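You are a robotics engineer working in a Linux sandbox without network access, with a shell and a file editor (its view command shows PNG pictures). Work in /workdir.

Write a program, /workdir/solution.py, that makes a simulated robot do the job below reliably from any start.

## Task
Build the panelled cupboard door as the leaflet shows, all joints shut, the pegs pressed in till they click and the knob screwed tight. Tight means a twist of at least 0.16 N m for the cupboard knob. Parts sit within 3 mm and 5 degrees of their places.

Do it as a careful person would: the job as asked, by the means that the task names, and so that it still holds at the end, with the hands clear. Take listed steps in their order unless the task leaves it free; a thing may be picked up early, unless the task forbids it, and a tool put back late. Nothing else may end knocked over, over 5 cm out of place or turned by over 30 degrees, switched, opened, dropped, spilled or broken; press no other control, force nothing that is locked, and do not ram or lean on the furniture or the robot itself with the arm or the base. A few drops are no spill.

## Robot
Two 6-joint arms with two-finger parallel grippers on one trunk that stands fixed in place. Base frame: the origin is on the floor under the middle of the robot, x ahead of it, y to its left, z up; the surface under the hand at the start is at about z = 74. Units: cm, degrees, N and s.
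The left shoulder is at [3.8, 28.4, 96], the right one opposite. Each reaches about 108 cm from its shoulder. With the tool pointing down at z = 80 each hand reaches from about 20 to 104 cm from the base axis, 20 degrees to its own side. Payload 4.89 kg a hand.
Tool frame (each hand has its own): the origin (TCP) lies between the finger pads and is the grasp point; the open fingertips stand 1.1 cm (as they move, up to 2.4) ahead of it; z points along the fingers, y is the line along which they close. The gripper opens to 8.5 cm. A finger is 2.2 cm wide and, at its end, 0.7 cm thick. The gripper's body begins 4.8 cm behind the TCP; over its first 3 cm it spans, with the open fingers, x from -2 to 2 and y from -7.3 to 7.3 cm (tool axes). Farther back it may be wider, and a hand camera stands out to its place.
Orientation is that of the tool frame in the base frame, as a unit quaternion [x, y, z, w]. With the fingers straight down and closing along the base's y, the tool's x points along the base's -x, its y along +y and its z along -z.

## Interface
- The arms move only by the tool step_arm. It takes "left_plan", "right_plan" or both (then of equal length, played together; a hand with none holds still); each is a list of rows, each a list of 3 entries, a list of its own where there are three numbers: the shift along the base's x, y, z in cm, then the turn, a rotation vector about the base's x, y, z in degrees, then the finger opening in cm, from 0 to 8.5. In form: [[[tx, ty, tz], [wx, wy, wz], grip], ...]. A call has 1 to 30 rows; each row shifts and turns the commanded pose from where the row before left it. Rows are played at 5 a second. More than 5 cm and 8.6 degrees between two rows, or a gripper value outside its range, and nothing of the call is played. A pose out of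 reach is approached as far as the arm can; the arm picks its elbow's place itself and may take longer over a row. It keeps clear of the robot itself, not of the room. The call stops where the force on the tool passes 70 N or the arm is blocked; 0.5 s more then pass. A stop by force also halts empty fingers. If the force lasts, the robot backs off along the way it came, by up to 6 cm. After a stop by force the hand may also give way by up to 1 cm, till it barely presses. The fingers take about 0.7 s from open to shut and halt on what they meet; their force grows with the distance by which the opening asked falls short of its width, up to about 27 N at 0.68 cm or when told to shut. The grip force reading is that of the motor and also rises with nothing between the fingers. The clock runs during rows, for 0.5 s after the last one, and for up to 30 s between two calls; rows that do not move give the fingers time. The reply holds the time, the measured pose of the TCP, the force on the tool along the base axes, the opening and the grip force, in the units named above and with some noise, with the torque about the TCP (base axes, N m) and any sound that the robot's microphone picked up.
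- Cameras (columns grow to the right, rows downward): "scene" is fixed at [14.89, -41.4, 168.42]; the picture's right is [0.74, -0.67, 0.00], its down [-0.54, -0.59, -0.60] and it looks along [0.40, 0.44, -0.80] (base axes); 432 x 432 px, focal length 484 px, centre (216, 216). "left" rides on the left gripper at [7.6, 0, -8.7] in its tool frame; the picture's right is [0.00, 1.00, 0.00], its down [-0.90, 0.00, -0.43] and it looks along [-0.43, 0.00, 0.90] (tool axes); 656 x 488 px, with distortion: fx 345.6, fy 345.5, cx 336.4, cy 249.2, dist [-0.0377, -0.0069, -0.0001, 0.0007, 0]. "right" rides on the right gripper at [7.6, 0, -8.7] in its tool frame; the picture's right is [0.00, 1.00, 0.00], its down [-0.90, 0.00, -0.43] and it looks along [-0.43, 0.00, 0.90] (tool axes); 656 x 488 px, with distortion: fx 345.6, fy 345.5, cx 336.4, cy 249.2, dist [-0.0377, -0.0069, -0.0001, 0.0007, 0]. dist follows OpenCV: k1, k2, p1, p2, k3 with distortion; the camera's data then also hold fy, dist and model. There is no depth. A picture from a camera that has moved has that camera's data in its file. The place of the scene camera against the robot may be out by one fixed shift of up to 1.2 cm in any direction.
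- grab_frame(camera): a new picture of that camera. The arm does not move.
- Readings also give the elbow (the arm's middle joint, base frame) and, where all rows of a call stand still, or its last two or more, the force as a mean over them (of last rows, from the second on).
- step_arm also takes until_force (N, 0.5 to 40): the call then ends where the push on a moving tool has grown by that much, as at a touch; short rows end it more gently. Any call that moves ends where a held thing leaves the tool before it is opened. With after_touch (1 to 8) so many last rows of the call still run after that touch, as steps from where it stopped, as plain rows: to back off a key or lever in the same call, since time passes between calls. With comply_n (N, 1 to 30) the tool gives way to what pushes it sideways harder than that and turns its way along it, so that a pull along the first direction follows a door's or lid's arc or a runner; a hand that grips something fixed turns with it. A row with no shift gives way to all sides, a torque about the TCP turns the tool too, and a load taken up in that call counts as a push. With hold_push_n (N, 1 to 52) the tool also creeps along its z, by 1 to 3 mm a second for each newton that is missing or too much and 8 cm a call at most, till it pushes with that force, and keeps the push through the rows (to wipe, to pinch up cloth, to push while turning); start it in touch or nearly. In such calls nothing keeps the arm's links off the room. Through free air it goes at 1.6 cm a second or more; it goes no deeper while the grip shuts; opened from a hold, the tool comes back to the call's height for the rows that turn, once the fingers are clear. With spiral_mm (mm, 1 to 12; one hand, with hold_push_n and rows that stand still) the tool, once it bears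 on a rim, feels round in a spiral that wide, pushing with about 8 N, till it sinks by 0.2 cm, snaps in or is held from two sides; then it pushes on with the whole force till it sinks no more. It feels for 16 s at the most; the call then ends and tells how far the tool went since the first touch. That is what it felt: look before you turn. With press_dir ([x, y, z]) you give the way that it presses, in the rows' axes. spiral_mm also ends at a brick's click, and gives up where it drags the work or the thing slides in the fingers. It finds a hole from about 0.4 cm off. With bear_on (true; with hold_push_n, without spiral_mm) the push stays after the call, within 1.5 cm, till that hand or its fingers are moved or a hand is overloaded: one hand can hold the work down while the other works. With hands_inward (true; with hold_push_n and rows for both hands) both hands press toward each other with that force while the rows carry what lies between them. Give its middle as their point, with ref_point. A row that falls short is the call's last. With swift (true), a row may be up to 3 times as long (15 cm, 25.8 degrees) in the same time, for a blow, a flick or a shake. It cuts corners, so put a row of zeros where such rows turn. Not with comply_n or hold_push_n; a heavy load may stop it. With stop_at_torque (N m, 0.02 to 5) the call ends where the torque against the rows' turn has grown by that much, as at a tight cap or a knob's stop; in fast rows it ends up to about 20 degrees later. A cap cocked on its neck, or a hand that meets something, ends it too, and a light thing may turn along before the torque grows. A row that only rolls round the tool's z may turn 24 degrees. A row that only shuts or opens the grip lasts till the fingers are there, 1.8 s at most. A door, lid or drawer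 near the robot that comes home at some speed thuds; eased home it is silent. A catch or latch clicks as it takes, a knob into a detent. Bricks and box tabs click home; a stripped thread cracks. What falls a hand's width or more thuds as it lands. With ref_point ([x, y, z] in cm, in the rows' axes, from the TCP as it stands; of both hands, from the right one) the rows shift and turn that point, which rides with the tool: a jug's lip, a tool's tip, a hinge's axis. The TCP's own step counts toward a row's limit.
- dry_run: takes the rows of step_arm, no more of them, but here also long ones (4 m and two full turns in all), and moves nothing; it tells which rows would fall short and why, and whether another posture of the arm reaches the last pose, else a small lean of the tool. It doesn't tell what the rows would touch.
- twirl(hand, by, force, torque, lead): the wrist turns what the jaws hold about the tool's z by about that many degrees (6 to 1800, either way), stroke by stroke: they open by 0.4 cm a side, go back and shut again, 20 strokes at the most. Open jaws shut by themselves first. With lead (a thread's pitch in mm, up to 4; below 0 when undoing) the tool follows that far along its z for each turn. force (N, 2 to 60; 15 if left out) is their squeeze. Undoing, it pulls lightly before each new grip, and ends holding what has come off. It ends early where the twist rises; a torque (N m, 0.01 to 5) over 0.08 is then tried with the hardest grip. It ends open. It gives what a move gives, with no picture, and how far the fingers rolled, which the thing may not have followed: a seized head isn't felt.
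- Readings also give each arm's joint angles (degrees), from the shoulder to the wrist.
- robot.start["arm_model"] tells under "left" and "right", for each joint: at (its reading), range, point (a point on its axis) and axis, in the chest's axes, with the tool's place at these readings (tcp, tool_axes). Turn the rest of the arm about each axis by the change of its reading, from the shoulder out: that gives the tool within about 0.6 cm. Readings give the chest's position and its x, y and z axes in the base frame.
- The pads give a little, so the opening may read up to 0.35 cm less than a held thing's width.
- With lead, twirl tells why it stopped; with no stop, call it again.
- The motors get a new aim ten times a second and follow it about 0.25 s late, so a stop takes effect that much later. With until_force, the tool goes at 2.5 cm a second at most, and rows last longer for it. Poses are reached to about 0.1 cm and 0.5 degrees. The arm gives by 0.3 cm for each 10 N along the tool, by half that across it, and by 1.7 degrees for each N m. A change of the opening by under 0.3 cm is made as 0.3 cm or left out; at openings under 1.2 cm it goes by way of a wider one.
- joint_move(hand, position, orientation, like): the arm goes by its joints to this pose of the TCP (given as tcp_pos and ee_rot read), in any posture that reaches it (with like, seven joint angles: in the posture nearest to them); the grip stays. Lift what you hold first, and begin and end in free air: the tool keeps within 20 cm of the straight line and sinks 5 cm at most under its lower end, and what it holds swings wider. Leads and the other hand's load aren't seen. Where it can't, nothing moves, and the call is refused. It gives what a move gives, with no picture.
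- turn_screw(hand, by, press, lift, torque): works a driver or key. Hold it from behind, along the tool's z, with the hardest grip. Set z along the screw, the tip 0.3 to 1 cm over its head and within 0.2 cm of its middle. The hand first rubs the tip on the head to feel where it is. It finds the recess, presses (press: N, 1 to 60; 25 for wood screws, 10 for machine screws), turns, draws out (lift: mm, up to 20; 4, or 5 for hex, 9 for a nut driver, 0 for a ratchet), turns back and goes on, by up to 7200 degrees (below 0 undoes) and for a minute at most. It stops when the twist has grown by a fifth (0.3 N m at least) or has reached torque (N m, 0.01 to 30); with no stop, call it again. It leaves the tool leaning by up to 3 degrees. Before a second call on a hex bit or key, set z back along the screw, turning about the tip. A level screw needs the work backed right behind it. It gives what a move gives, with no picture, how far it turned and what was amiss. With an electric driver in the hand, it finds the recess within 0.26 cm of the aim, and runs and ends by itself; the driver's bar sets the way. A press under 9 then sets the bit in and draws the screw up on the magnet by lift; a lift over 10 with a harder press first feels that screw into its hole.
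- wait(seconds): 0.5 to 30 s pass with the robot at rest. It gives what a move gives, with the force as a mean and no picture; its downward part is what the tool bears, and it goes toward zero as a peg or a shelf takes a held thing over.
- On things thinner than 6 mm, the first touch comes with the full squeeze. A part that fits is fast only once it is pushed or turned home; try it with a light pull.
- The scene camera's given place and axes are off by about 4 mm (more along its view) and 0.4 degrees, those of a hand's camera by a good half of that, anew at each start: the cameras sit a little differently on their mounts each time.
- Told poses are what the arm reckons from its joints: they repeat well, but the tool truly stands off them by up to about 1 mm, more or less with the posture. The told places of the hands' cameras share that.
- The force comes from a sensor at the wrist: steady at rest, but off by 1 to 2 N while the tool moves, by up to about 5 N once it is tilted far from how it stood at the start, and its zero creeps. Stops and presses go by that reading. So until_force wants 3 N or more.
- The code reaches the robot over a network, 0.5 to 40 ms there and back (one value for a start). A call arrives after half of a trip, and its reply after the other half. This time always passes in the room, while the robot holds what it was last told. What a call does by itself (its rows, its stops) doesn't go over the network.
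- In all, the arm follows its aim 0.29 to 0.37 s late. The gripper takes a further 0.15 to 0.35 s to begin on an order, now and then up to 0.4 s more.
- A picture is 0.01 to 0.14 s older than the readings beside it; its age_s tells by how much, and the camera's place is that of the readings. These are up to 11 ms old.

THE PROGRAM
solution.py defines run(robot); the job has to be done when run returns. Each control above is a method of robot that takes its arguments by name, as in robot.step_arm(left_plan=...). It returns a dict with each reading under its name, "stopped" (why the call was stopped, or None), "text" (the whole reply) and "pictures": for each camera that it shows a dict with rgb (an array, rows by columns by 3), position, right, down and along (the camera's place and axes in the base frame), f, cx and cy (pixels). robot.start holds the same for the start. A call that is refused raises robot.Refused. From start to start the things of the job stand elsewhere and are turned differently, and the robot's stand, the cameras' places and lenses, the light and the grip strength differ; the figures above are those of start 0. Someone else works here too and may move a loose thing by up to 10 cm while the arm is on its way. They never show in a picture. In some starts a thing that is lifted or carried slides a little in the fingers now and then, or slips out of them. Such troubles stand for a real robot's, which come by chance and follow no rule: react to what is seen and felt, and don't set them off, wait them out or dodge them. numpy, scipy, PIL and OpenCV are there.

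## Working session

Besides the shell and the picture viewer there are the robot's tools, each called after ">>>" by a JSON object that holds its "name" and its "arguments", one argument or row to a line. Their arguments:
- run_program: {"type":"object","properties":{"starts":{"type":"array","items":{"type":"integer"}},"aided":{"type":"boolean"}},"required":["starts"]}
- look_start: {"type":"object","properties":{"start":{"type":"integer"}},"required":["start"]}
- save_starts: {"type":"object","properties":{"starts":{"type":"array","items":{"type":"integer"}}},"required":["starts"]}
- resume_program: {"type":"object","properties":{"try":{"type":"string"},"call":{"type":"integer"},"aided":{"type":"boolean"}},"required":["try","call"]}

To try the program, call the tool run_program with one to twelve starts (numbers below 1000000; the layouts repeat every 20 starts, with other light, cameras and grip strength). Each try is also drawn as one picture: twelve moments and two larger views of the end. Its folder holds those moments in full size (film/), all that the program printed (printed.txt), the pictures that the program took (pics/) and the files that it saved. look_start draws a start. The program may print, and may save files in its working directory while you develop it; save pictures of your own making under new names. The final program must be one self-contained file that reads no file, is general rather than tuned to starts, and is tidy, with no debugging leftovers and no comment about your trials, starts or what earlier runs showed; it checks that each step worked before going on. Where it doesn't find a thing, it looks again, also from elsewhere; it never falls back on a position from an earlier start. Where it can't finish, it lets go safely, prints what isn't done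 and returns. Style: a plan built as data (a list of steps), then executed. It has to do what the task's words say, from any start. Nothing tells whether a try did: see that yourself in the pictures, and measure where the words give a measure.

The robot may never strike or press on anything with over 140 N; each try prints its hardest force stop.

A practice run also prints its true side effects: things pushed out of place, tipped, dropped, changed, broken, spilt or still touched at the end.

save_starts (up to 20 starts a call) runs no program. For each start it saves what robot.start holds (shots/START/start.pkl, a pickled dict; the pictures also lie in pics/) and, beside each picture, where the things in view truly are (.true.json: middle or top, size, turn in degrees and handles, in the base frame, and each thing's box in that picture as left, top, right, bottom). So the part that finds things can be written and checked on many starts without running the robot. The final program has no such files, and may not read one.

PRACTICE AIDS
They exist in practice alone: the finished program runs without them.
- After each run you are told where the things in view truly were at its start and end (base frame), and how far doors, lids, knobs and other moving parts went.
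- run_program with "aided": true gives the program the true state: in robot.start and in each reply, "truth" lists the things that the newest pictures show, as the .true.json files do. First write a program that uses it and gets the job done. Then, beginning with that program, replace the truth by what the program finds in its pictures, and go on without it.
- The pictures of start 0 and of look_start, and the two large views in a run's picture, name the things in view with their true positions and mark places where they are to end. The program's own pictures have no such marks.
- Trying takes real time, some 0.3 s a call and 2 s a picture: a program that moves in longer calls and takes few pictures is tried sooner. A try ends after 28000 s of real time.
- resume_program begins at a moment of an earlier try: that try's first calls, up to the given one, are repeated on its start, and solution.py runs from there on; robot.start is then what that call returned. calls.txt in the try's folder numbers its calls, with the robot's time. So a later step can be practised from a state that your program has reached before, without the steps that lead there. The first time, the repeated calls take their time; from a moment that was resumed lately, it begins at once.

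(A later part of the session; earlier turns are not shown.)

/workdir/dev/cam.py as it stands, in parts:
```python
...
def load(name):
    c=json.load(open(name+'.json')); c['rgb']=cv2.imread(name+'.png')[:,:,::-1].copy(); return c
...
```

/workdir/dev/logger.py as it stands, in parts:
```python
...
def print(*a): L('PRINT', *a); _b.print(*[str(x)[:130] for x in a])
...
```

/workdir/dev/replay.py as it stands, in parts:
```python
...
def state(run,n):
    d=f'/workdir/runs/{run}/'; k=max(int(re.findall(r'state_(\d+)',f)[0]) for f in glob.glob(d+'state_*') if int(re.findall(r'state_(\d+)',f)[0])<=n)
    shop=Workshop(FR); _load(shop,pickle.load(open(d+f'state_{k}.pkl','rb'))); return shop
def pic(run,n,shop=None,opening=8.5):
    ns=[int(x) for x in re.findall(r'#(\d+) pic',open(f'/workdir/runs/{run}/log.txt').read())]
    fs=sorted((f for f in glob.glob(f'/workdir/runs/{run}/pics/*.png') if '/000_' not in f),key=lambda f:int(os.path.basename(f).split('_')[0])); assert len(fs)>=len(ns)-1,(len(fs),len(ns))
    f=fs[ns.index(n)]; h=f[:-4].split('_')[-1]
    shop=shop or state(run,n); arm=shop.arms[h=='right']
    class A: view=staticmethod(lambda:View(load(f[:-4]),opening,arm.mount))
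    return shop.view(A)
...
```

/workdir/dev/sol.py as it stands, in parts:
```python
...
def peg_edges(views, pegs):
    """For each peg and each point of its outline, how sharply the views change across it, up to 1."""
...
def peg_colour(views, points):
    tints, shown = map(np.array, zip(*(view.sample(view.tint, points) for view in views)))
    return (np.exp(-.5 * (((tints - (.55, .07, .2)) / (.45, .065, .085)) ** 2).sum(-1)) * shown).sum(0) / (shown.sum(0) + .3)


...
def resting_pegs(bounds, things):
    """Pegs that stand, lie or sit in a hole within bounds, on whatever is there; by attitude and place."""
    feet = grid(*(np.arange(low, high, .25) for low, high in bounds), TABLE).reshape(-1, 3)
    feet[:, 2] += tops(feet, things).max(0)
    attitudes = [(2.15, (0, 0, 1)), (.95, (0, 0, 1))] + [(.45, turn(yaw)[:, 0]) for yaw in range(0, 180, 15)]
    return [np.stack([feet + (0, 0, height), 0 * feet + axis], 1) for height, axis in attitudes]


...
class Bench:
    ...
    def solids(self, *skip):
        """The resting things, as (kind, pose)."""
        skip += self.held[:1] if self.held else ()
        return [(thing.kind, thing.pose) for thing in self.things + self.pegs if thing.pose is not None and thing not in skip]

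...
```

```bash
cd /workdir && ls dev data; echo; cat dev/t_pegcomp.py; echo ------; cat dev/t_pegneg.py; echo -----; cat dev/a_tmp.py; echo -----; cat dev/replay.py; echo ----; cat dev/logger.py; echo ----; cat dev/exp_slip.py; echo ----; cat dev/exp_tip.py
```

```text
data:
0
1
10
11
12
13
14
15
16
17
18
19
2
3
4
5
6
7
8
9
fix0.pkl
fix1.pkl
fix10.pkl
fix11.pkl
fix12.pkl
fix13.pkl
fix14.pkl
fix15.pkl
fix16.pkl
fix17.pkl
fix18.pkl
fix19.pkl
fix2.pkl
fix3.pkl
fix4.pkl
fix5.pkl
fix6.pkl
fix7.pkl
fix8.pkl
fix9.pkl
mount0.pkl
mount1.pkl
mount10.pkl
mount11.pkl
mount12.pkl
mount13.pkl
mount14.pkl
mount15.pkl
mount16.pkl
mount17.pkl
mount18.pkl
mount19.pkl
mount2.pkl
mount3.pkl
mount4.pkl
mount5.pkl
mount6.pkl
mount7.pkl
mount8.pkl
mount9.pkl
pc1.pkl
pc2.pkl

dev:
a_tmp.py
base.py
brief.sh
cam.py
common.py
e1.py
e2.py
ed.py
exp_drop.py
exp_pegs.py
exp_slip.py
exp_tip.py
layouts.py
lg.sh
logger.py
m1.py
m2.py
m3.py
peg_states.txt
pegfit.py
pg.sh
replay.py
sol.py
src_022
stats.py
t_a.py
t_att.py
t_att2.py
t_cal.py
t_d.py
t_d2.py
t_d3.py
t_d4.py
t_d5.py
t_find.py
t_groove.py
t_k.py
t_k2.py
t_k3.py
t_k4.py
t_knob.py
t_knobcrop.py
t_lie_data.py
t_lying.py
t_map.py
t_mask.py
t_pegcomp.py
t_pegdata.py
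t_pegfit.py
t_pegglob.py
t_pegneg.py
t_pegvar.py
t_plan.py
t_tip.py
tile.py

from replay import *
def events(run):
    lines=open(f'/workdir/runs/{run}/log.txt').read().split('\n'); pics=[]; seen=set()
    for l in lines:
        m=re.search(r'#(\d+) pic',l)
        if m: pics.append(int(m[1]))
        m=re.search(r'fitpeg (\d) \[(\S+), (\S+)\] belief (\S+) tilt (\S+) level (\S+) \[(\S+), (\S+), \S+\] err \[(\S+), (\S+)\] z (\S+) tilt (\S+)',l)
        if m:
            n,x,y,b,t,lv,px,py,ex,ey,z,tt=map(float,m.groups()); yield pics[-int(n):],np.array([x,y]),b,np.hypot(ex,ey)<.7,np.array([px-ex,py-ey,z]),tt
if __name__=='__main__':
  out=[]
  for s in sys.argv[2:]:
    run=f'031_start{s}'; seen=[]
    for ns,near,b,true,c,tt in events(run):
        if sum(np.hypot(*(near-p))<.5 and t==true for p,t in seen)>=2 or b<.3: continue
        seen.append((near,true))
        shop=state(run,ns[0]); V=[pic(run,n,shop) for n in ns]
        inblock=outside(BLOCK,to_local(shop.block.pose,np.append(near,74)))<0
        got=[]; pb=sol.peg_belief
        sol.peg_belief=lambda v,p:(got.append(p),pb(v,p))[1]
        r=.4 if inblock else 1.5
        res=sol.fit_peg(V,near[:,None]+(-r,r),shop.solids(*shop.pegs)); sol.peg_belief=pb; p=got[0]
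        E=np.array([peg_edges([v],p)[0]*1.3 for v in V]); C=np.array([peg_colour([v],p[:, :1] + p[:, 1:] * [[-.8], [.5], [1.9]])[0]*1.3 for v in V])
        out.append(dict(run=run,ns=ns,true=true and np.hypot(*(p[0,0]-c)[:2])<.7,res=res,p=p,E=E,C=C,tt=tt,inblock=inblock))
  pickle.dump(out,open(sys.argv[1],'wb'))
------
from t_pegdata import *
import time
T=[];F=[]; rng=np.random.default_rng(1); G=[]
for run in RUNS:
    shop,survey,pegs,hov=data(run); solids=shop.solids(*shop.pegs); C=np.array([p[0][0] for p in pegs])
    spots=[(to_world(shop.block.pose,(x,y,0)),.4) for x,y,_ in PEG_SPOTS]+[(c+(*rng.uniform(-5,5,2),0),1.5) for c in C for _ in range(2)]+[(c+(*rng.uniform(-.7,.7,2),0),1.2) for c in C]
    for s,reach in spots:
        d=np.linalg.norm((C-s)[:,:2],axis=1)
        if 1<d.min()<2.6+reach or d.min()>6: continue
        views=pegs[d.argmin()][1]
        b,tilt,level,pose=fit_peg(views,s[:2,None]+(-reach,reach),solids); e=np.linalg.norm(C[:,:2]-pose[:2],axis=1); c,_,t=pegs[e.argmin()][0]
        row=[b,tilt,level,reach,e.min(),tilt-t,peg_kind(tilt,level).middle[2]-c[2],int(run[9:])]
        (F if e.min()>.6 else T).append(row)
    t0=time.time(); L=list(itertools.islice(likely_pegs(survey,shop.table+(1,-1),solids,[]),25)); hit=[]
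    for p in L:
        e=np.linalg.norm(C[:,:2]-p[:2],axis=1); hit.append(('H' if pegs[e.argmin()][0][2]<45 and C[e.argmin(),2]<77.5 else 'X') if e.min()<1.2 else 'n' if e.min()<2.7 else '.')
    print(run,''.join(hit),sum(not(t<45 and c[2]<77.5) for (c,_,t),_ in pegs),f'{time.time()-t0:.0f}s')
T,F=np.array(T),np.array(F); print(len(T),len(F)); print(T[np.argsort(T[:,0])[:8]]); print(T[(T[:,4]>.2)|(abs(T[:,5])>3)|(abs(T[:,6])>.2)]); print(F[np.argsort(-F[:,0])[:8]])
-----
from replay import *
ims=[]
for s,c in ((60,(82.7,1.4,76.6)),(61,(88.5,1.5,76.2)),(77,(82.8,-17.1,74.4)),(78,(77.9,-11.6,76.5)),(74,(78.9,-18.2,74.5)),(73,(68.4,-20.5,74.5))):
    run=f'032_start{s}'; log=open(f'runs/{run}/log.txt').read(); ns=[int(x)-1 for x in re.findall(r'#(\d+) pic',log.split('PRINT')[-3])][:8]
    shop=state(run,ns[0]); V=[pic(run,n+1,shop) for n in ns]; c=np.array(c)
    for v in V: v.hide(shop.leaflet.points)
    vis=[v for v in V if v.sample(v.red,c[None])[1][0]]
    L=list(itertools.islice(likely_pegs(V,shop.table,shop.solids(*shop.pegs),[p.pose for p in shop.pegs if p.place is not None]),40))
    print(s,len(vis),relative(shop.door,c),[i for i,p in enumerate(L) if np.hypot(*(p-c)[:2])<2],shop.table.ravel(),shop.leaflet.min_bound)
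    v=min(vis or V,key=lambda v:np.linalg.norm(v.position-c)); u=v.project(c[None])[0]
    im=cv2.resize(cv2.getRectSubPix(v.rgb[:,:,::-1].astype(np.uint8),(130,130),tuple(map(float,u))),(390,390),interpolation=cv2.INTER_CUBIC); ims.append(im)
cv2.imwrite('view/a.png',np.vstack([np.hstack(ims[:3]),np.hstack(ims[3:])]))
-----
import sys,os,json,pickle,glob,re; sys.path.insert(0,'/workdir/dev')
from cam import load
from sol import *
import sol
np.set_printoptions(suppress=True,linewidth=200,precision=2)
src=open('/workdir/dev/logger.py').read(); exec(src[src.index('def _load'):src.index('PLAN = [_mk')])
class FR: start={}
def state(run,n):
    d=f'/workdir/runs/{run}/'; k=max(int(re.findall(r'state_(\d+)',f)[0]) for f in glob.glob(d+'state_*') if int(re.findall(r'state_(\d+)',f)[0])<=n)
    shop=Workshop(FR); _load(shop,pickle.load(open(d+f'state_{k}.pkl','rb'))); return shop
def pic(run,n,shop=None,opening=8.5):
    ns=[int(x) for x in re.findall(r'#(\d+) pic',open(f'/workdir/runs/{run}/log.txt').read())]
    fs=sorted((f for f in glob.glob(f'/workdir/runs/{run}/pics/*.png') if '/000_' not in f),key=lambda f:int(os.path.basename(f).split('_')[0])); assert len(fs)>=len(ns)-1,(len(fs),len(ns))
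    f=fs[ns.index(n)]; h=f[:-4].split('_')[-1]
    shop=shop or state(run,n); arm=shop.arms[h=='right']
    class A: view=staticmethod(lambda:View(load(f[:-4]),opening,arm.mount))
    return shop.view(A)
def draw(v,kind,pose,others=(),scale=2):
    im=cv2.resize(v.rgb[:,:,::-1].astype(np.uint8),None,fx=scale,fy=scale,interpolation=cv2.INTER_CUBIC)
    m=cv2.resize(v.open_pixels,None,fx=scale,fy=scale); im[m==0]=im[m==0]//2+np.uint8([60,0,0])
    for e in edges_in([v],kind,pose,others,0):
        e.lock(); ok=(abs(e.misfit(pose))<1.5)&(e.weight>.2)
        for p,o in zip(v.project(e.points),ok): cv2.circle(im,tuple(int(x) for x in (p+.5)*scale),1,(0,255,0) if o else (0,0,255),-1)
    return im
----


# ================================================================ DEV ONLY
import time as _time, sys as _sys, traceback as _tb, builtins as _b, pickle as _pk
_log = open('log.txt', 'w'); _S = {}
def L(*a): _log.write(f"{_S.get('t', 0):6.1f} " + ' '.join(str(x) for x in a) + '\n'); _log.flush()
def print(*a): L('PRINT', *a); _b.print(*[str(x)[:130] for x in a])
def R2(x, n=2): return None if x is None else np.round(np.array(x, float), n).tolist()
_NM = {'dark rail': 'dark middle rail', 'panel': 'raised panel', 'peg block': 'joint peg block', 'knob': 'cupboard knob', 'peg': 'joint peg'}
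def _err(name, pose):
    T = [t for t in _S.get('truth') or [] if t['name'] == _NM.get(name, name)]
    if not T or pose is None: return ''
    t = min(T, key=lambda t: np.hypot(*(pose[:2] - t['centre'][:2])))
    add = 180 if 'stile' in name else 90 if name in ('end rail', 'dark rail', 'panel') else 0
    return f"err {R2(pose[:2] - t['centre'][:2])} {wrap(pose[2] - t['yaw'] - add, 360 if 'stile' in name or name == 'end rail' else 180) * (name != 'knob'):.1f} tilt {t['tilt']}"
class _Proxy:
    def __init__(s, r): s.r = r; s.start = r.start; s.Refused = r.Refused; s.n = 0
    def __getattr__(s, k):
        def f(**a):
            o = getattr(s.r, k)(**a); s.n += 1; _S['t'] = o.get('clock', _S.get('t', 0)); _S['n'] = s.n
            if k == 'grab_frame':
                _S['truth'] = o.get('truth'); L(f"  #{s.n} pic {a['camera']}"); return o
            h = a.get('hand') or ('left' if 'left_plan' in a else 'right')
            fn = _sys._getframe(2)
            while fn.f_code.co_name in ('play', 'call', 'move', 'touch', 'jaws', 'travel'): fn = fn.f_back
            ex = {x: v for x, v in a.items() if x not in ('hand', 'left_plan', 'right_plan')}
            q = Rotation.from_quat(o[h + '_ee_rot']).as_matrix(); yaw = np.degrees(np.arctan2(-q[0, 1], q[1, 1]))
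            L(f"  #{s.n} {fn.f_code.co_name} {h[0]} p{o[h + '_tcp_pos']} y{yaw:.1f} l{np.degrees(np.arctan2(q[:, 2] @ turn(yaw)[:, 0], -q[2, 2])):.1f} F{o[h + '_contact_force']} g{o[h + '_opening']}",
              ex or '', (o['stopped'] or '')[:160].replace('the force on the tool changed by as much as was asked; the commanded pose now lies on the row', 'FORCE@').split('@')[0], o.get('heard') or '')
            return o
        return f
def _wrapf(owner, name, after):
    g = getattr(owner, name)
    def f(*a, **k):
        r = g(*a, **k); after(r, *a, **k); return r
    setattr(owner, name, f)
_fit = fit
def fit(*a, **k):
    r = _fit(*a, **k); _S['share'] = r[1]; return r
_fk = find_knob
def find_knob(*a, **k):
    r = _fk(*a, **k); _S['share'] = r[0]; return r
_gd = groove_depth
def groove_depth(v, p, side, o):
    r = _gd(v, p, side, o); L('groove', side, R2(r)); return r
_cal = calibrate
def calibrate(*a):
    r = _cal(*a); L('mount', R2(r)); return r
_wrapf(Workshop, 'measure', lambda r, s, t, v: L('measure', t.name, R2(t.pose), '->', R2(r), f"q{_S['share']:.2f}", _err(t.name, r)))
_wrapf(Workshop, 'find_parts', lambda r, s, v, lost, *a: [L('found', t.name, R2(t.pose), _err(t.name, t.pose)) for t in lost])
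_wrapf(Workshop, 'find_groove', lambda r, s, t: L('grooved', R2(t.pose), t.groove_seen, _err(t.name, t.pose)))
_wrapf(Workshop, 'inspect', lambda r, s, a: L('door', a.name, R2(relative(s.site, s.door)), *[f'{t.slot.name[0]}{t.slot.name.split()[1][0]}{R2(s.lag(t, t.slot))}' for t in s.built() if t is not s.hinge and t.base is None]))
_wrapf(Workshop, 'unseat', lambda r, s, t: L('UNSEAT', t.name))
_wrapf(Workshop, 'grasp', lambda r, s, t, g, p: L('grasped', t.name, g.arm.name, g.shift, g.flip, g.lean, g.floor, g.slack))
_ka = knob_attitude
def knob_attitude(v, n):
    r = _ka(v, n); L('attitude', R2(r[1]), {KNOB: 'up', LYING_KNOB: 'lying', UPENDED_KNOB: 'upended'}[r[0]], R2(r[2]), _err('knob', r[2])); return r
_fp = fit_peg
def fit_peg(v, b, t):
    r = _fp(v, b, t); T = [u for u in _S.get('truth') or [] if u['name'] == 'joint peg']
    u = min(T, key=lambda u: np.hypot(*(r[3][:2] - u['centre'][:2]))) if T else None
    L('fitpeg', len(v), R2(b.mean(1), 1), 'belief', R2(r[0]), 'tilt', R2(r[1], 0), 'level', R2(r[2]), R2(r[3], 1), u and f"err {R2(r[3][:2] - u['centre'][:2])} z {u['centre'][2]} tilt {u['tilt']}"); return r
_wrapf(Workshop, 'tip', lambda r, s, t, *k: L('tipped', t.name, r, t.kind.tilt, R2(t.pose)))
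_ts = Workshop.take_stock
def _take(s):
    try: _ts(s)
    except Trouble: raise
    except Exception: L(_tb.format_exc()); raise
Workshop.take_stock = _take
def _mk(st):
    def act(shop, *a):
        L('STEP', st.name); _S['shop'] = shop; _S['step'] = st.name
        r = [arm.robot for arm in shop.arms]; rp = [arm.reply for arm in shop.arms]
        for arm in shop.arms: arm.robot = arm.reply = None
        _pk.dump(_dump(shop), open(f"state_{_S.get('n', 0)}.pkl", 'wb'))
        for arm, x, y in zip(shop.arms, r, rp): arm.robot, arm.reply = x, y
        try: st.action(shop, *a)
        except Trouble: raise
        except Exception: L(_tb.format_exc()); raise
    return Step(st.name, act, st.arguments)
def _dump(shop):
    al = shop.things + shop.pegs
    return dict(things=[(t.place, None if t.base is None else al.index(t.base), None if t.slot is None else t.slot.name, t.groove_seen) for t in al],
                kinds=[(t.kind.tilt, t.kind.boxes[0][2]) for t in shop.pegs], table=shop.table, leaflet=None if shop.leaflet is None else shop.leaflet.points, site=shop.site, done=set(shop.done), surveys=shop.surveys,
                block_yaw=shop.block_yaw, mounts=[a.mount for a in shop.arms], openings=[a.opening for a in shop.arms], active=shop.arms.index(shop.active))
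def _load(shop, d):
    al = shop.things + shop.pegs
    for t, (p, b, sl, g) in zip(al, d['things']):
        t.place, t.base, t.slot, t.groove_seen = p, None if b is None else al[b], next((s for s in SLOTS if s.name == sl), None), g
    shop.table, shop.site, shop.done, shop.surveys, shop.block_yaw = d['table'], d['site'], d['done'], d['surveys'], d['block_yaw']
    for t, (a, b) in zip(shop.pegs, d.get('kinds', ())): t.kind = {(0, SOCKET): PEG, (0, .35): PRESSED_PEG}.get((a, b)) or peg_kind(a, b)
    if shop.knob.base: shop.knob.kind = SEATED_KNOB
    shop.leaflet = ConvexHull(d['leaflet']); shop.active = shop.arms[d['active']]
    for a, m, o in zip(shop.arms, d['mounts'], d['openings']): a.mount, a.opening = m, o
PLAN = [_mk(s) for s in PLAN]
_run = run
RESUME = None
def run(robot):
    if RESUME:
        init = Workshop.__init__
        def again(s, r): init(s, r); _load(s, _pk.loads(bytes.fromhex(RESUME[min(RESUME, key=lambda t: abs(t - robot.start['clock']))])))
        Workshop.__init__ = again
    try: _run(_Proxy(robot))
    except Exception: L(_tb.format_exc()); _b.print(_tb.format_exc()[-400:])
----

_tv = Workshop.travel
def _slipping(s, arm, goal, opening=None):
    rng = _S.setdefault('rng', np.random.default_rng(int(abs(s.arms[0].robot.start['left_tcp_pos'][1]) * 1000) + 7))
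    if s.held and s.held[0] in s.pegs and _sys._getframe(1).f_code.co_name == 'set_peg' and s.held[0].base is s.block and _S.get("drops", 0) < 4 and _S.get("last") != _S.get("step") and rng.random() < .8:
        _S['drops'] = _S.get('drops', 0) + 1
        _S["last"] = _S.get("step"); rows = arm.rows(goal, 3)[:26] + [STILL] * 3
        at = rng.integers(-1, len(rows) - 1)
        plan = [[list(map(float, a)), list(map(float, b)), 2.5 if i >= at - 2 else 0.] for i, (a, b) in enumerate(rows)]
        L('DROP', at, len(rows))
        arm.call('step_arm', **{arm.name + '_plan': plan}); arm.jaws(0)
    return _tv(s, arm, goal, opening)
Workshop.travel = _slipping
----

def upset(shop):
    knob = shop.knob
    shop.right_knob()
    knob.kind = UPENDED_KNOB; shop.tip_knob(LYING_KNOB); knob.kind = LYING_KNOB
    if int(abs(shop.batten.pose[0]) * 1000) % 3:
        shop.tip_knob(KNOB)
    knob.place = None; shop.survey(); L('knob', R2(knob.pose), _S['share'], _err('knob', knob.pose))
def exp(shop):
    shop.right_knob()
PLAN = PLAN[:4] + [_mk(Step('upset', upset)), _mk(Step('exp', exp))]
```

```bash
cd /workdir && ls; ls tries 2>/dev/null | tail -5; df -h . | tail -1
```

```text
build.sh
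data
dev
devbuild.sh
pics
runs
shots
solution.py
src
start0
view
/dev/vda        252G  6.8G   75G   9% /
```

```bash
cd /workdir/dev && ls ../runs | grep -E '^03[12]' | tr '\n' ' '; sed -i "s/run=f'031_start{s}'; seen=\[\]/run=s; seen=[]/" t_pegcomp.py && export OMP_NUM_THREADS=1 && R=($(ls ../runs | grep -E '^032_start[0-9]+$')) && (timeout 560 python3 t_pegcomp.py ../data/pc3.pkl ${R[@]:0:6} & timeout 560 python3 t_pegcomp.py ../data/pc4.pkl ${R[@]:6:6}; wait); ls -la ../data/pc*
```

```text
031_start60 031_start61 031_start62 031_start63 031_start64 031_start66 031_start67 031_start69 031_start70 031_start71 031_start72 031_start79 032_start60 032_start61 032_start64 032_start65 032_start67 032_start68 032_start73 032_start74 032_start75 032_start76 032_start77 032_start78 -rw-r--r-- 1 agent agent 128214 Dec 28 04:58 ../data/pc1.pkl
-rw-r--r-- 1 agent agent  80034 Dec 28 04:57 ../data/pc2.pkl
-rw-r--r-- 1 agent agent 124178 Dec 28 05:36 ../data/pc3.pkl
-rw-r--r-- 1 agent agent 157163 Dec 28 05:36 ../data/pc4.pkl
```

```bash
cd /workdir/dev && cat > t_belief.py <<'E'
import pickle,numpy as np
np.set_printoptions(suppress=True,linewidth=200,precision=2)
D=sum((pickle.load(open(f'../data/pc{i}.pkl','rb')) for i in (1,2,3,4)),[])
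rows=[]
for d in D:
    E=d['E']; C=d['C']; sh=(E!=0); e=E.sum(0)/(sh.sum(0)+.3); c=(C.sum(0)/((C!=0).sum(0)+.3)).mean()
    f1,f2,h,t=e[:6].mean(),e[6:12].mean(),e[12:15].mean(),e[15:].mean()
    b,tilt,level,pose=d['res']; old=min(f1,f2,(h+t)/2+.1)+c/2
    rows.append((d['true'],min(f1,f2),max(f1,f2),h,t,c,old-b,tilt,level,d['inblock'],int(d['run'][2]),int(d['run'][9:]),d['tt']))
R=np.array(rows,float); T=R[:,0]>0; print(T.sum(),(~T).sum())
fl,fh,h,t,c,pen=R[:,1:7].T
F={'cur':np.minimum(fl,(h+t)/2+.1)+c/2,
   'old':np.min([fl,h,t+.15],0)+c/3,
   'e0':np.minimum(fl,(h+t)/2)+c/2,
   'e1':np.min([fl,h+.1,t+.25],0)+c/2,
   'e2':np.min([fl,np.minimum(h,t)+.25,(h+t)/2+.05],0)+c/2,
   'e3':np.min([fl,(h+t)/2],0)+c/3,
   'sum':(fl+(h+t)/2+c)/2.3,
   }
for k,v in F.items():
    v=v-pen; print(k,'true low',np.sort(v[T])[:8],'false high',np.sort(v[~T])[::-1][:8])
v=F['cur']-pen
print('true fl fh h t c pen tilt level inblock run start tt')
print(np.column_stack([v,R])[T][np.argsort(v[T])[:14]])
print(np.column_stack([v,R])[~T][np.argsort(-v[~T])[:25]])
E
python3 t_belief.py
```

```text
351 256
cur true low [0.58 0.61 0.62 0.64 0.65 0.66 0.67 0.68] false high [0.89 0.79 0.71 0.69 0.69 0.69 0.69 0.68]
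old true low [0.3  0.38 0.38 0.43 0.44 0.47 0.47 0.47] false high [0.77 0.62 0.6  0.58 0.57 0.56 0.55 0.54]
e0 true low [0.51 0.55 0.55 0.56 0.58 0.59 0.6  0.6 ] false high [0.84 0.71 0.69 0.69 0.64 0.61 0.59 0.59]
e1 true low [0.49 0.58 0.58 0.6  0.6  0.64 0.64 0.66] false high [0.89 0.86 0.71 0.69 0.66 0.66 0.65 0.65]
e2 true low [0.56 0.58 0.58 0.6  0.6  0.64 0.64 0.65] false high [0.89 0.74 0.71 0.69 0.64 0.64 0.64 0.64]
e3 true low [0.42 0.46 0.46 0.48 0.48 0.49 0.5  0.5 ] false high [0.72 0.6  0.58 0.57 0.56 0.56 0.55 0.54]
sum true low [0.44 0.49 0.49 0.51 0.51 0.52 0.53 0.54] false high [0.77 0.75 0.65 0.65 0.65 0.64 0.64 0.62]
true fl fh h t c pen tilt level inblock run start tt
[[ 0.58  1.    0.4   0.47  0.55  0.24  0.56  0.09  6.51  0.8   1.    1.   71.    0.  ]
 [ 0.61  1.    0.64  0.67  0.43  0.66  0.55  0.31  0.    0.8   1.    1.   67.    0.  ]
 [ 0.62  1.    0.6   0.69  0.48  0.58  0.41  0.19  0.    2.7   0.    1.   79.    0.  ]
 [ 0.64  1.    0.56  0.65  0.75  0.32  0.5   0.17  0.    0.8   1.    1.   63.    0.  ]
 [ 0.65  1.    0.61  0.62  0.51  0.48  0.41  0.15  0.    0.8   1.    1.   79.    0.  ]
 [ 0.66  1.    0.66  0.66  0.75  0.3   0.62  0.28  0.    2.7   0.    1.   70.    0.  ]
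 [ 0.67  1.    0.49  0.57  0.52  0.54  0.53  0.09  0.    0.8   1.    1.   72.    0.  ]
 [ 0.68  1.    0.54  0.61  0.77  0.49  0.4   0.07  0.    0.8   1.    1.   69.    0.  ]
 [ 0.68  1.    0.48  0.52  0.41  0.59  0.4  -0.    0.    0.8   1.    2.   78.    0.  ]
 [ 0.68  1.    0.61  0.63  0.49  0.55  0.57  0.21  0.    0.8   1.    1.   61.    0.  ]
 [ 0.68  1.    0.71  0.83  0.6   0.77  0.26  0.16 90.    0.    0.    1.   67.   90.  ]
 [ 0.69  1.    0.52  0.66  0.72  0.5   0.49  0.08  0.    0.8   1.    1.   79.    0.  ]
 [ 0.69  1.    0.61  0.74  0.43  0.43  0.77  0.23 90.    2.    1.    1.   70.   90.  ]
 [ 0.69  1.    0.56  0.62  0.79  0.52  0.39  0.07  0.    0.8   1.    1.   63.    0.  ]]
[[ 0.89  0.    0.52  0.57  0.54  0.42  0.73  0.    0.    2.    1.    2.   73.    0.  ]
 [ 0.79  0.    0.68  0.75  0.38  0.21  0.8   0.   90.    2.    1.    2.   73.   90.  ]
 [ 0.71  0.    0.49  0.5   0.7   0.35  0.66  0.11 25.17  0.8   1.    1.   60.    0.  ]
 [ 0.69  0.    0.61  0.81  0.27  0.33  0.58 -0.   90.    1.75  0.    2.   77.    0.  ]
 [ 0.69  0.    0.62  0.75  0.26  0.35  0.58  0.   90.    1.75  0.    2.   77.    0.  ]
 [ 0.69  0.    0.46  0.53  0.66  0.41  0.69  0.12 23.14  0.8   1.    1.   60.    0.  ]
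 [ 0.69  0.    0.6   0.8   0.26  0.33  0.58 -0.   90.    1.75  0.    2.   77.    0.  ]
 [ 0.68  0.    0.52  0.59  0.37  0.47  0.31 -0.   22.58  0.8   1.    2.   73.   90.  ]
 [ 0.67  0.    0.65  0.76  0.28  0.31  0.56  0.   90.    1.75  0.    2.   77.    0.  ]
 [ 0.65  0.    0.66  0.76  0.25  0.33  0.52  0.   90.    1.75  0.    2.   77.    0.  ]
 [ 0.64  0.    0.34  0.4   0.46  0.46  0.6   0.   90.    2.    1.    2.   60.    0.  ]
 [ 0.64  0.    0.58  0.84  0.25  0.27  0.57  0.01 90.    1.75  0.    2.   77.    0.  ]
 [ 0.61  0.    0.5   0.5   0.61  0.51  0.22  0.   22.96  0.8   1.    2.   67.    0.  ]
 [ 0.6   0.    0.72  0.75  0.29  0.33  0.39  0.   90.    1.75  0.    2.   77.    0.  ]
 [ 0.59  0.    0.49  0.5   0.46  0.55  0.19  0.   22.06  0.8   1.    2.   77.    0.  ]
 [ 0.59  0.    0.52  0.55  0.73  0.28  0.16  0.02 22.73  0.    1.    2.   65.    0.  ]
 [ 0.58  0.    0.51  0.52  0.51  0.48  0.14 -0.   21.76  0.8   1.    2.   74.    0.  ]
 [ 0.58  0.    0.49  0.5   0.56  0.57  0.17  0.   23.02  0.8   1.    2.   75.    5.  ]
 [ 0.57  0.    0.77  0.84  0.49  0.46  0.   -0.   90.    1.8   0.    2.   78.    0.  ]
 [ 0.57  0.    0.81  0.84  0.51  0.44  0.    0.   90.    1.8   0.    2.   78.    0.  ]
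 [ 0.57  0.    0.65  0.7   0.35  0.34  0.52  0.14 74.72  0.    1.    2.   76.   90.  ]
 [ 0.57  0.    0.66  0.66  0.65  0.27  0.01  0.   90.    1.75  0.    2.   73.   90.  ]
 [ 0.57  0.    0.65  0.76  0.32  0.28  0.34  0.   90.    1.75  0.    2.   77.    0.  ]
 [ 0.57  0.    0.5   0.5   0.49  0.51  0.14 -0.   23.26  0.8   1.    2.   65.    0.  ]
 [ 0.57  0.    0.84  0.85  0.43  0.5   0.   -0.   90.    1.8   0.    2.   73.    0.  ]]
```

```bash
cd /workdir && cat dev/pg.sh; grep -l 'tilt 1[0-9][0-9]' runs/03[12]_start*/log.txt; for f in $(grep -l 'tilt 1[0-9][0-9]' runs/03[12]_start*/log.txt); do echo $f; grep -n 'fitpeg.*tilt 1[0-9][0-9]' $f | cut -c1-170 | head -5; done; for s in runs/032_start*/; do echo $s $(tail -1 $s/printed.txt | cut -c1-80); done
```

```text
#!/bin/bash
# pg.sh run start : peg stage, condensed
awk '/STEP left peg of the hinge/{on=1} on' /workdir/runs/$1_start$2/log.txt | grep -E 'STEP|PRINT|DROP|fitpeg|tipped|grasped|Traceback|Error' | grep -v -E 'fitpeg 3 .* tilt 0.0 level 0.8 .* z 76.9 tilt 0' | cut -c1-${3:-170}
runs/031_start61/log.txt
runs/031_start62/log.txt
runs/031_start72/log.txt
runs/032_start60/log.txt
runs/032_start61/log.txt
runs/032_start73/log.txt
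runs/032_start75/log.txt
runs/032_start78/log.txt
runs/031_start61/log.txt
1686:2378.8 fitpeg 3 [69.7, -1.7] belief 0.2 tilt 102.0 level 0.0 [70.6, -2.0, -90.9] err [6.25, 1.73] z 77.0 tilt 0
runs/031_start62/log.txt
716: 922.9 fitpeg 3 [72.4, -19.6] belief 1.02 tilt 101.0 level 0.0 [72.4, -19.4, -139.7] err [-0.01, 0.16] z 74.4 tilt 90
runs/031_start72/log.txt
495: 615.3 fitpeg 3 [85.4, -14.7] belief 0.97 tilt 102.0 level 0.0 [85.1, -14.4, -154.9] err [0.04, 0.05] z 74.5 tilt 90
runs/032_start60/log.txt
620: 800.3 fitpeg 3 [73.6, -0.9] belief 0.47 tilt 90.0 level 2.7 [72.0, -2.3, -179.5] err [-10.66, -3.66] z 76.6 tilt 119
627: 812.4 fitpeg 3 [68.8, -0.9] belief 0.47 tilt 90.0 level 1.75 [69.4, -2.2, -1.1] err [-13.3, -3.65] z 76.6 tilt 119
635: 827.0 fitpeg 3 [69.1, 3.6] belief 0.46 tilt 90.0 level 2.7 [69.3, 4.2, -178.5] err [-13.36, 2.8] z 76.6 tilt 119
665: 878.2 fitpeg 3 [69.1, 15.6] belief 0.37 tilt 90.0 level 2.7 [69.3, 16.6, -0.7] err [-13.38, 15.17] z 76.6 tilt 119
runs/032_start61/log.txt
1251:1813.2 fitpeg 3 [78.4, 23.0] belief 0.44 tilt 116.0 level 1.75 [79.2, 20.4, -159.1] err [-4.63, 3.72] z 76.5 tilt 0
runs/032_start73/log.txt
712: 947.6 fitpeg 3 [63.2, -27.2] belief 1.09 tilt 0.0 level 0.0 [63.0, -27.3, 31.1] err [-0.08, 0.03] z 76.1 tilt 180
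runs/032_start75/log.txt
500: 622.2 fitpeg 3 [81.9, 10.0] belief 1.17 tilt 90.0 level 2.7 [81.7, 10.0, -85.8] err [0.06, 0.16] z 76.6 tilt 103
543: 678.2 fitpeg 3 [81.7, 10.0] belief 1.16 tilt 90.0 level 2.7 [81.7, 10.0, -85.3] err [0.07, 0.15] z 76.6 tilt 102
623: 796.9 fitpeg 3 [81.7, 10.0] belief 1.16 tilt 90.0 level 2.7 [81.8, 10.0, -86.2] err [0.03, 0.23] z 76.6 tilt 102
703: 915.2 fitpeg 3 [81.8, 10.0] belief 1.18 tilt 90.0 level 2.7 [81.8, 10.0, -89.1] err [-0.05, 0.18] z 76.6 tilt 102
783:1034.8 fitpeg 3 [81.8, 10.0] belief 1.16 tilt 90.0 level 2.7 [81.8, 10.0, -88.6] err [0.04, 0.2] z 76.6 tilt 102
runs/032_start78/log.txt
798:1049.8 fitpeg 3 [68.3, -6.2] belief 0.37 tilt 90.0 level 1.75 [67.5, -7.8, -179.9] err [-10.4, 3.82] z 76.5 tilt 119
983:1347.2 fitpeg 3 [77.3, 4.3] belief 0.48 tilt 110.0 level 0.0 [78.8, 4.0, 93.3] err [5.05, 2.31] z 76.5 tilt 0
1271:1812.2 fitpeg 3 [77.3, 4.0] belief 0.54 tilt 107.0 level 0.0 [78.8, 4.3, 92.2] err [5.01, 2.55] z 76.5 tilt 0
1396:2014.5 fitpeg 3 [76.8, -28.7] belief 0.49 tilt 90.0 level 0.0 [77.1, -28.9, -124.9] err [-0.76, -17.26] z 76.5 tilt 119
runs/032_start60/ Not done: right peg of the knob stile, knob set, knob tight, door square
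runs/032_start61/ Not done: right peg of the knob stile, knob set, knob tight, door square
runs/032_start64/ The door is built.
runs/032_start65/ The door is built.
runs/032_start67/ The door is built.
runs/032_start68/ Not done: right peg of the knob stile, knob set, knob tight, door square
runs/032_start73/ Not done: middle peg of the knob stile, right peg of the knob stile, knob set, k
runs/032_start74/ Not done: right peg of the knob stile, knob set, knob tight, door square
runs/032_start75/ Not done: left peg of the hinge stile, middle peg of the hinge stile, right peg
runs/032_start76/ The door is built.
runs/032_start77/ Not done: right peg of the knob stile, knob set, knob tight, door square
runs/032_start78/ Not done: right peg of the knob stile, knob set, knob tight, door square
```

```bash
cd /workdir && dev/pg.sh 032 73 150 | awk 'NR<60' ; echo; dev/pg.sh 032 75 190 | head -24; echo; dev/pg.sh 032 74 170 | grep -v 'belief 0.[0-5]' | tail -22
```

```text
 524.3 STEP left peg of the hinge stile
 533.0 grasped peg right -0.0 0 5 3.5 1.6
 534.5 DROP 9 15
 539.4 PRINT left peg of the hinge stile: the peg has left the fingers
 581.0 fitpeg 3 [75.9, -27.3] belief 0.56 tilt 22.0 level 0.8 [75.3, -27.4, 1.0] err [-0.31, 3.62] z 76.9 tilt 0
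 658.6 fitpeg 3 [74.2, -7.9] belief 1.2 tilt 90.0 level 1.75 [74.2, -7.8, -1.4] err [0.04, 0.04] z 76.2 tilt 90
 658.6 STEP left peg of the hinge stile
 658.6 tipped peg False 90 [74.24, -7.76, -1.36]
 667.3 grasped peg right -0.0 0 5 3.5 1.6
 696.3 STEP middle peg of the hinge stile
 696.3 tipped peg False 90 [74.24, -7.76, -1.36]
 712.0 grasped peg right -0.0 0 0 3.5 1.6
 713.5 DROP 3 12
 717.8 PRINT middle peg of the hinge stile: the peg has left the fingers
 760.0 fitpeg 3 [74.2, -7.8] belief 1.19 tilt 90.0 level 1.75 [74.2, -7.8, -2.7] err [-0.01, -0.02] z 76.2 tilt 90
 771.9 fitpeg 3 [75.7, -30.9] belief 0.68 tilt 23.0 level 0.8 [75.5, -30.5, -75.7] err [-0.05, -2.28] z 76.5 tilt 90
 807.4 STEP middle peg of the hinge stile
 807.4 tipped peg False 90 [74.19, -7.82, -2.75]
 819.2 PRINT middle peg of the hinge stile: the fingers shut to 0.0 cm, which is not the peg
 862.5 fitpeg 3 [74.2, -7.8] belief 1.19 tilt 90.0 level 1.75 [74.3, -7.8, -3.2] err [0.05, -0.02] z 76.2 tilt 90
 874.3 fitpeg 3 [75.5, -30.5] belief 0.86 tilt 90.0 level 2.0 [75.4, -28.5, -106.8] err [-0.16, -0.27] z 76.5 tilt 90
 909.9 STEP middle peg of the hinge stile
 909.9 tipped peg False 90 [74.25, -7.82, -3.18]
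 925.8 grasped peg right 0 0 20 2.1 1.6
 938.5 tipped peg True 0 [63.17, -27.17, 270.0]
 947.6 fitpeg 3 [63.2, -27.2] belief 1.09 tilt 0.0 level 0.0 [63.0, -27.3, 31.1] err [-0.08, 0.03] z 76.1 tilt 180
 956.7 grasped peg right -0.0 0 0 2.7 1.6
1050.6 PRINT middle peg of the hinge stile: the peg does not go into the hole
1102.1 fitpeg 3 [74.3, -7.8] belief 1.21 tilt 90.0 level 1.75 [74.2, -7.8, -2.8] err [-0.03, 0.01] z 76.2 tilt 90
1113.9 fitpeg 3 [63.0, -27.3] belief 1.03 tilt 90.0 level 0.0 [65.0, -27.2, 2.3] err [0.08, -0.01] z 74.5 tilt 90
1149.5 STEP middle peg of the hinge stile
1149.5 tipped peg False 90 [74.17, -7.79, -2.82]
1161.4 grasped peg right 0 0 20 0.1000000000000002 1.6
1175.2 tipped peg True 0 [63.17, -27.17, 270.0]
1184.3 fitpeg 3 [63.2, -27.2] belief 1.07 tilt 0.0 level 0.0 [63.1, -27.2, 42.9] err [0.03, -0.01] z 76.2 tilt 0
1193.8 grasped peg right -0.0 0 0 2.7 1.6
1214.7 STEP right peg of the hinge stile
1214.7 tipped peg False 90 [74.17, -7.79, -2.82]
1224.0 grasped peg right -0.0 0 0 3.5 1.6
1243.3 STEP left peg of the knob stile
1243.3 tipped peg False 90 [74.17, -7.79, -2.82]
1252.1 grasped peg right -0.0 0 0 3.5 1.6
1253.5 DROP 0 18
1259.0 PRINT left peg of the knob stile: the peg has left the fingers
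1303.1 fitpeg 3 [74.2, -7.8] belief 1.21 tilt 90.0 level 1.75 [74.2, -7.8, -2.4] err [-0.01, -0.0] z 76.2 tilt 90
1315.1 fitpeg 3 [75.5, -34.5] belief 0.56 tilt 23.0 level 0.8 [74.9, -34.6, 2.4] err [0.46, -3.39] z 78.2 tilt 0
1345.4 fitpeg 3 [74.4, -31.2] belief 0.32 tilt 90.0 level 0.0 [73.2, -33.0, -93.7] err [-1.18, -1.82] z 78.2 tilt 0
1357.4 fitpeg 3 [68.9, -13.2] belief 0.43 tilt 90.0 level 2.7 [69.8, -14.5, 179.4] err [-4.39, -6.66] z 76.2 tilt 90
1369.3 fitpeg 3 [68.9, -8.7] belief 0.56 tilt 90.0 level 1.75 [70.0, -7.6, 179.2] err [-4.22, 0.18] z 76.2 tilt 90
1381.3 fitpeg 3 [73.4, -13.2] belief 0.46 tilt 90.0 level 2.7 [72.2, -14.5, 180.0] err [-1.97, -6.68] z 76.2 tilt 90
1393.2 fitpeg 3 [82.4, -0.9] belief 0.52 tilt 90.0 level 0.0 [84.0, -0.9, 90.5] err [5.18, 4.25] z 76.5 tilt 0
1409.7 fitpeg 3 [73.2, 3.6] belief 0.5 tilt 90.0 level 1.75 [71.2, 4.8, 0.9] err [-7.61, -2.61] z 76.5 tilt 0
1424.1 fitpeg 3 [73.2, -7.7] belief 1.18 tilt 90.0 level 1.75 [74.2, -7.8, -2.5] err [0.02, -0.01] z 76.2 tilt 90
1436.1 fitpeg 3 [75.2, -7.9] belief 1.2 tilt 90.0 level 1.75 [74.1, -7.8, -3.1] err [-0.05, 0.04] z 76.2 tilt 90
1436.1 STEP left peg of the knob stile
1443.7 tipped peg False 90 [74.19, -7.8, -2.43]
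1454.1 grasped peg right -0.0 0 0 3.5 1.6
1476.1 STEP middle peg of the knob stile
1483.0 tipped peg False 90 [74.19, -7.8, -2.43]

 483.9 STEP left peg of the hinge stile
 499.6 grasped peg left -0.0 0 15 3.5 1.6
 501.0 DROP 9 15
 506.0 PRINT left peg of the hinge stile: the peg has left the fingers
 543.4 fitpeg 3 [82.6, -17.1] belief 0.58 tilt 23.0 level 0.8 [82.1, -17.2, 2.6] err [-0.26, 3.74] z 77.0 tilt 5
 555.1 fitpeg 3 [82.5, -20.7] belief 0.9 tilt 7.0 level 0.8 [82.5, -20.8, 43.9] err [0.07, 0.11] z 77.0 tilt 5
 578.5 fitpeg 3 [86.2, -17.2] belief 0.82 tilt 0.0 level 0.8 [86.2, -17.3, 25.6] err [0.08, 0.06] z 77.0 tilt 6
 622.2 fitpeg 3 [81.9, 10.0] belief 1.17 tilt 90.0 level 2.7 [81.7, 10.0, -85.8] err [0.06, 0.16] z 76.6 tilt 103
 622.2 STEP left peg of the hinge stile
 635.1 PRINT left peg of the hinge stile: the fingers shut to 0.0 cm, which is not the peg
 678.2 fitpeg 3 [81.7, 10.0] belief 1.16 tilt 90.0 level 2.7 [81.7, 10.0, -85.3] err [0.07, 0.15] z 76.6 tilt 102
 692.0 fitpeg 3 [82.5, -20.8] belief 0.9 tilt 7.0 level 0.8 [82.5, -20.8, 45.2] err [0.06, 0.11] z 77.0 tilt 5
 715.5 fitpeg 3 [86.3, -17.2] belief 0.81 tilt 7.0 level 0.8 [86.2, -17.3, 39.0] err [0.12, 0.08] z 77.0 tilt 6
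 738.8 STEP left peg of the hinge stile
 753.8 PRINT left peg of the hinge stile: the fingers shut to 0.0 cm, which is not the peg
 796.9 fitpeg 3 [81.7, 10.0] belief 1.16 tilt 90.0 level 2.7 [81.8, 10.0, -86.2] err [0.03, 0.23] z 76.6 tilt 102
 810.5 fitpeg 3 [82.5, -20.8] belief 0.96 tilt 0.0 level 0.8 [82.5, -20.8, 21.8] err [0.06, 0.06] z 77.0 tilt 5
 834.0 fitpeg 3 [86.2, -17.3] belief 0.8 tilt 7.0 level 0.8 [86.2, -17.3, 40.6] err [0.12, 0.1] z 77.0 tilt 6
 857.4 STEP left peg of the hinge stile
 872.8 PRINT left peg of the hinge stile: the fingers shut to 0.0 cm, which is not the peg
 915.2 fitpeg 3 [81.8, 10.0] belief 1.18 tilt 90.0 level 2.7 [81.8, 10.0, -89.1] err [-0.05, 0.18] z 76.6 tilt 102
 929.1 fitpeg 3 [82.5, -20.8] belief 0.9 tilt 8.0 level 0.8 [82.5, -20.8, 46.0] err [0.07, 0.12] z 77.0 tilt 5
 952.5 fitpeg 3 [86.2, -17.3] belief 0.85 tilt 7.0 level 0.8 [86.2, -17.4, 2.7] err [0.12, 0.01] z 77.0 tilt 6
 976.0 STEP left peg of the hinge stile

1743.8 STEP right peg of the knob stile
1743.8 tipped peg False 90 [78.92, -18.27, -175.24]
1743.8 tipped peg False 0 [78.92, -18.27, -85.24]
1743.8 tipped peg False 0 [78.92, -18.27, -77.24]
1743.8 tipped peg False 0 [78.92, -18.27, -93.24]
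1743.8 tipped peg False 0 [78.92, -18.27, -69.24]
1743.8 tipped peg False 0 [78.92, -18.27, -101.24]
1743.8 tipped peg False 0 [78.92, -18.27, -61.24]
1743.8 tipped peg False 0 [78.92, -18.27, -109.24]
1743.8 PRINT right peg of the knob stile: no peg can be brought to the hole
1787.1 fitpeg 3 [78.9, -18.3] belief 0.75 tilt 90.0 level 0.0 [79.0, -18.2, -176.0] err [0.08, -0.01] z 74.5 tilt 90
1787.1 STEP right peg of the knob stile
1787.1 tipped peg False 90 [78.98, -18.21, -176.0]
1787.1 tipped peg False 0 [78.98, -18.21, -86.0]
1787.1 tipped peg False 0 [78.98, -18.21, -78.0]
1787.1 tipped peg False 0 [78.98, -18.21, -94.0]
1787.1 tipped peg False 0 [78.98, -18.21, -70.0]
1787.1 tipped peg False 0 [78.98, -18.21, -102.0]
1787.1 tipped peg False 0 [78.98, -18.21, -62.0]
1787.1 tipped peg False 0 [78.98, -18.21, -110.0]
1787.1 PRINT right peg of the knob stile: no peg can be brought to the hole
1794.0 PRINT Not done: right peg of the knob stile, knob set, knob tight, door square
```

```bash
cd /workdir && ls runs/032_start60 | head; ls runs/032_start60/pics | sed -n 100,106p; cat dev/t_pegdata.py | head -30; cat dev/ed.py
```

```text
calls.txt
film
film.png
log.txt
pics
printed.txt
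solution.py
state_0.pkl
state_1032.pkl
state_110.pkl
1030_left.png
1032_left.json
1032_left.png
1034_left.json
1034_left.png
1037_right.json
1037_right.png
from replay import *
import ast
RUNS={'023_start40':354,'024_start41':300,'025_start42':320,'026_start43':320,'027_start44':316,'028_start45':272,'029_start52':326,'030_start58':265}
def data(run):
    """shop, survey views, [(truth, close views)], [(hover view, truths)]"""
    shop=state('022_'+run[4:],RUNS[run]); lines=open(f'/workdir/runs/{run}/log.txt').read().split('\n')
    fs=sorted((f for f in glob.glob(f'/workdir/runs/{run}/pics/*.png') if '/000_' not in f),key=lambda f:int(os.path.basename(f).split('_')[0]))
    npic=sum(' pic ' in l for l in lines); fs=fs[-npic:]; k=-1; survey=[]; pegs=[]; hov=[]
    def view(f):
        arm=shop.arms[f[:-4].endswith('right')]
        class A: view=staticmethod(lambda:View(load(f[:-4]),8.5,arm.mount))
        return shop.view(A)
    for l in lines:
        if ' pic ' in l: k+=1
        if 'TRUTH survey' in l: v=view(fs[k]); v.hide(shop.leaflet.points); survey.append(v)
        if 'TRUTH hover' in l: hov.append((view(fs[k]),ast.literal_eval(l[l.index('[('):])))
        if ' PEG ' in l:
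            m=re.search(r'PEG (\[.*?\]) (\S+) (\S+)',l); pegs.append(((np.array(ast.literal_eval(m[1])),float(m[2]),float(m[3])),[]))
        if 'TRUTH close' in l: pegs[-1][1].append(view(fs[k]))
        m=re.search(r'measure (hinge stile|knob stile|peg block|knob) .* -> (\[.*?\])',l)
        if m and (m[1]=='knob' or not survey):
            next(t for t in shop.things if t.name==m[1]).place=np.array(ast.literal_eval(m[2]))
    return shop,survey,pegs,hov
if __name__=='__main__':
    ims=[]
    for run in RUNS:
        shop,survey,pegs,hov=data(run)
        for (c,yaw,tilt),views in pegs:
            if tilt==0 and c[2]<77: continue
            v=views[len(views)//2]; u=v.project(c[None])[0]
def sub(p, *pairs):
    p='/workdir/src/'+p; s=open(p).read()
    for a,b in pairs:
        assert s.count(a)==1,(p,a,s.count(a))
        s=s.replace(a,b)
    open(p,'w').write(s)
def span(p,a,b,new):
    p='/workdir/src/'+p; s=open(p).read(); i=s.index(a); j=s.index(b,i) if b else len(s)
    open(p,'w').write(s[:i]+new+s[j:])
```

```bash
cd /workdir/dev && cat > t_rank.py <<'E'
from replay import *
import t_pegdata as P
HAND={60:(82.7,1.4,76.6),61:(88.5,1.5,76.2),77:(82.8,-17.1,74.4),78:(77.9,-11.6,76.5),74:(78.9,-18.2,74.5),73:(68.4,-20.5,74.5)}
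def cases(run):
    log=open(f'../runs/{run}/log.txt').read(); parts=log.split('PRINT')
    for k,p in enumerate(parts[1:]):
        if 'peg has left' not in p.split('\n')[0]: continue
        ns=[int(x) for x in re.findall(r'#(\d+) pic',p)][:8]
        T=[np.array([float(m[2])-float(m[4]),float(m[3])-float(m[5]),float(m[6])]) for m in [(0,)+m for m in re.findall(r'belief (\S+) tilt \S+ level \S+ \[(\S+), (\S+), \S+\] err \[(\S+), (\S+)\] z (\S+) tilt',p.split('STEP')[0])] if float(m[1])>.75 and abs(float(m[4]))+abs(float(m[5]))<.6 and abs(float(m[6])-76.9)>.15]
        yield ns,T[-1:]
    s=int(run[9:])
    if run[:3]=='032' and s in HAND: yield [int(x) for x in re.findall(r'#(\d+) pic',parts[-3])][:8],[np.array(HAND[s])]
out=[]
for run in sys.argv[2:]:
    for ns,T in cases(run):
        if not T or len(ns)<8: continue
        shop=state(run,ns[0]); V=[pic(run,n,shop) for n in ns]; things=shop.solids(*shop.pegs)
        pegs=np.vstack([row[peg_colour(V,row[:,0])>.15] for row in resting_pegs(shop.table,things)])
        parts=np.array_split(pegs,len(pegs)//5000+1)
        E=np.vstack([peg_edges(V,p) for p in parts]); C=np.concatenate([peg_colour(V,p[:,:1]+p[:,1:]*[[-.8],[.5],[1.9]]).mean(1) for p in parts])
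        F=np.column_stack([E[:,:6].mean(1),E[:,6:12].mean(1),E[:,12:15].mean(1),E[:,15:].mean(1),C]); keep=np.minimum(F[:,0],F[:,1])+C/2>.3
        lf=(pegs[:,0]@shop.leaflet.equations[:,:3].T+shop.leaflet.equations[:,3]).max(1)
        out.append(dict(run=run,T=T[0],pegs=pegs[keep].astype('f4'),F=F[keep].astype('f4'),lf=lf[keep],known=[p.pose for p in shop.pegs if p.place is not None]))
        print(run,T[0],len(pegs),keep.sum(),flush=True)
pickle.dump(out,open(sys.argv[1],'wb'))
E
export OMP_NUM_THREADS=1; R=($(ls ../runs | grep -E '^03[12]_start[0-9]+$')); (timeout 570 python3 t_rank.py ../data/rk1.pkl ${R[@]:0:12} >/tmp/a1 2>&1 & timeout 570 python3 t_rank.py ../data/rk2.pkl ${R[@]:12:12} >/tmp/a2 2>&1; wait); wc -l /tmp/a1 /tmp/a2; tail -3 /tmp/a1 /tmp/a2; ls -la ../data/rk*
```

```text
  27 /tmp/a1
  42 /tmp/a2
  69 total
-rw-r--r-- 1 agent agent  89233657 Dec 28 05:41 ../data/rk1.pkl
-rw-r--r-- 1 agent agent 131794098 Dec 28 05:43 ../data/rk2.pkltail: option used in invalid context -- 3
```

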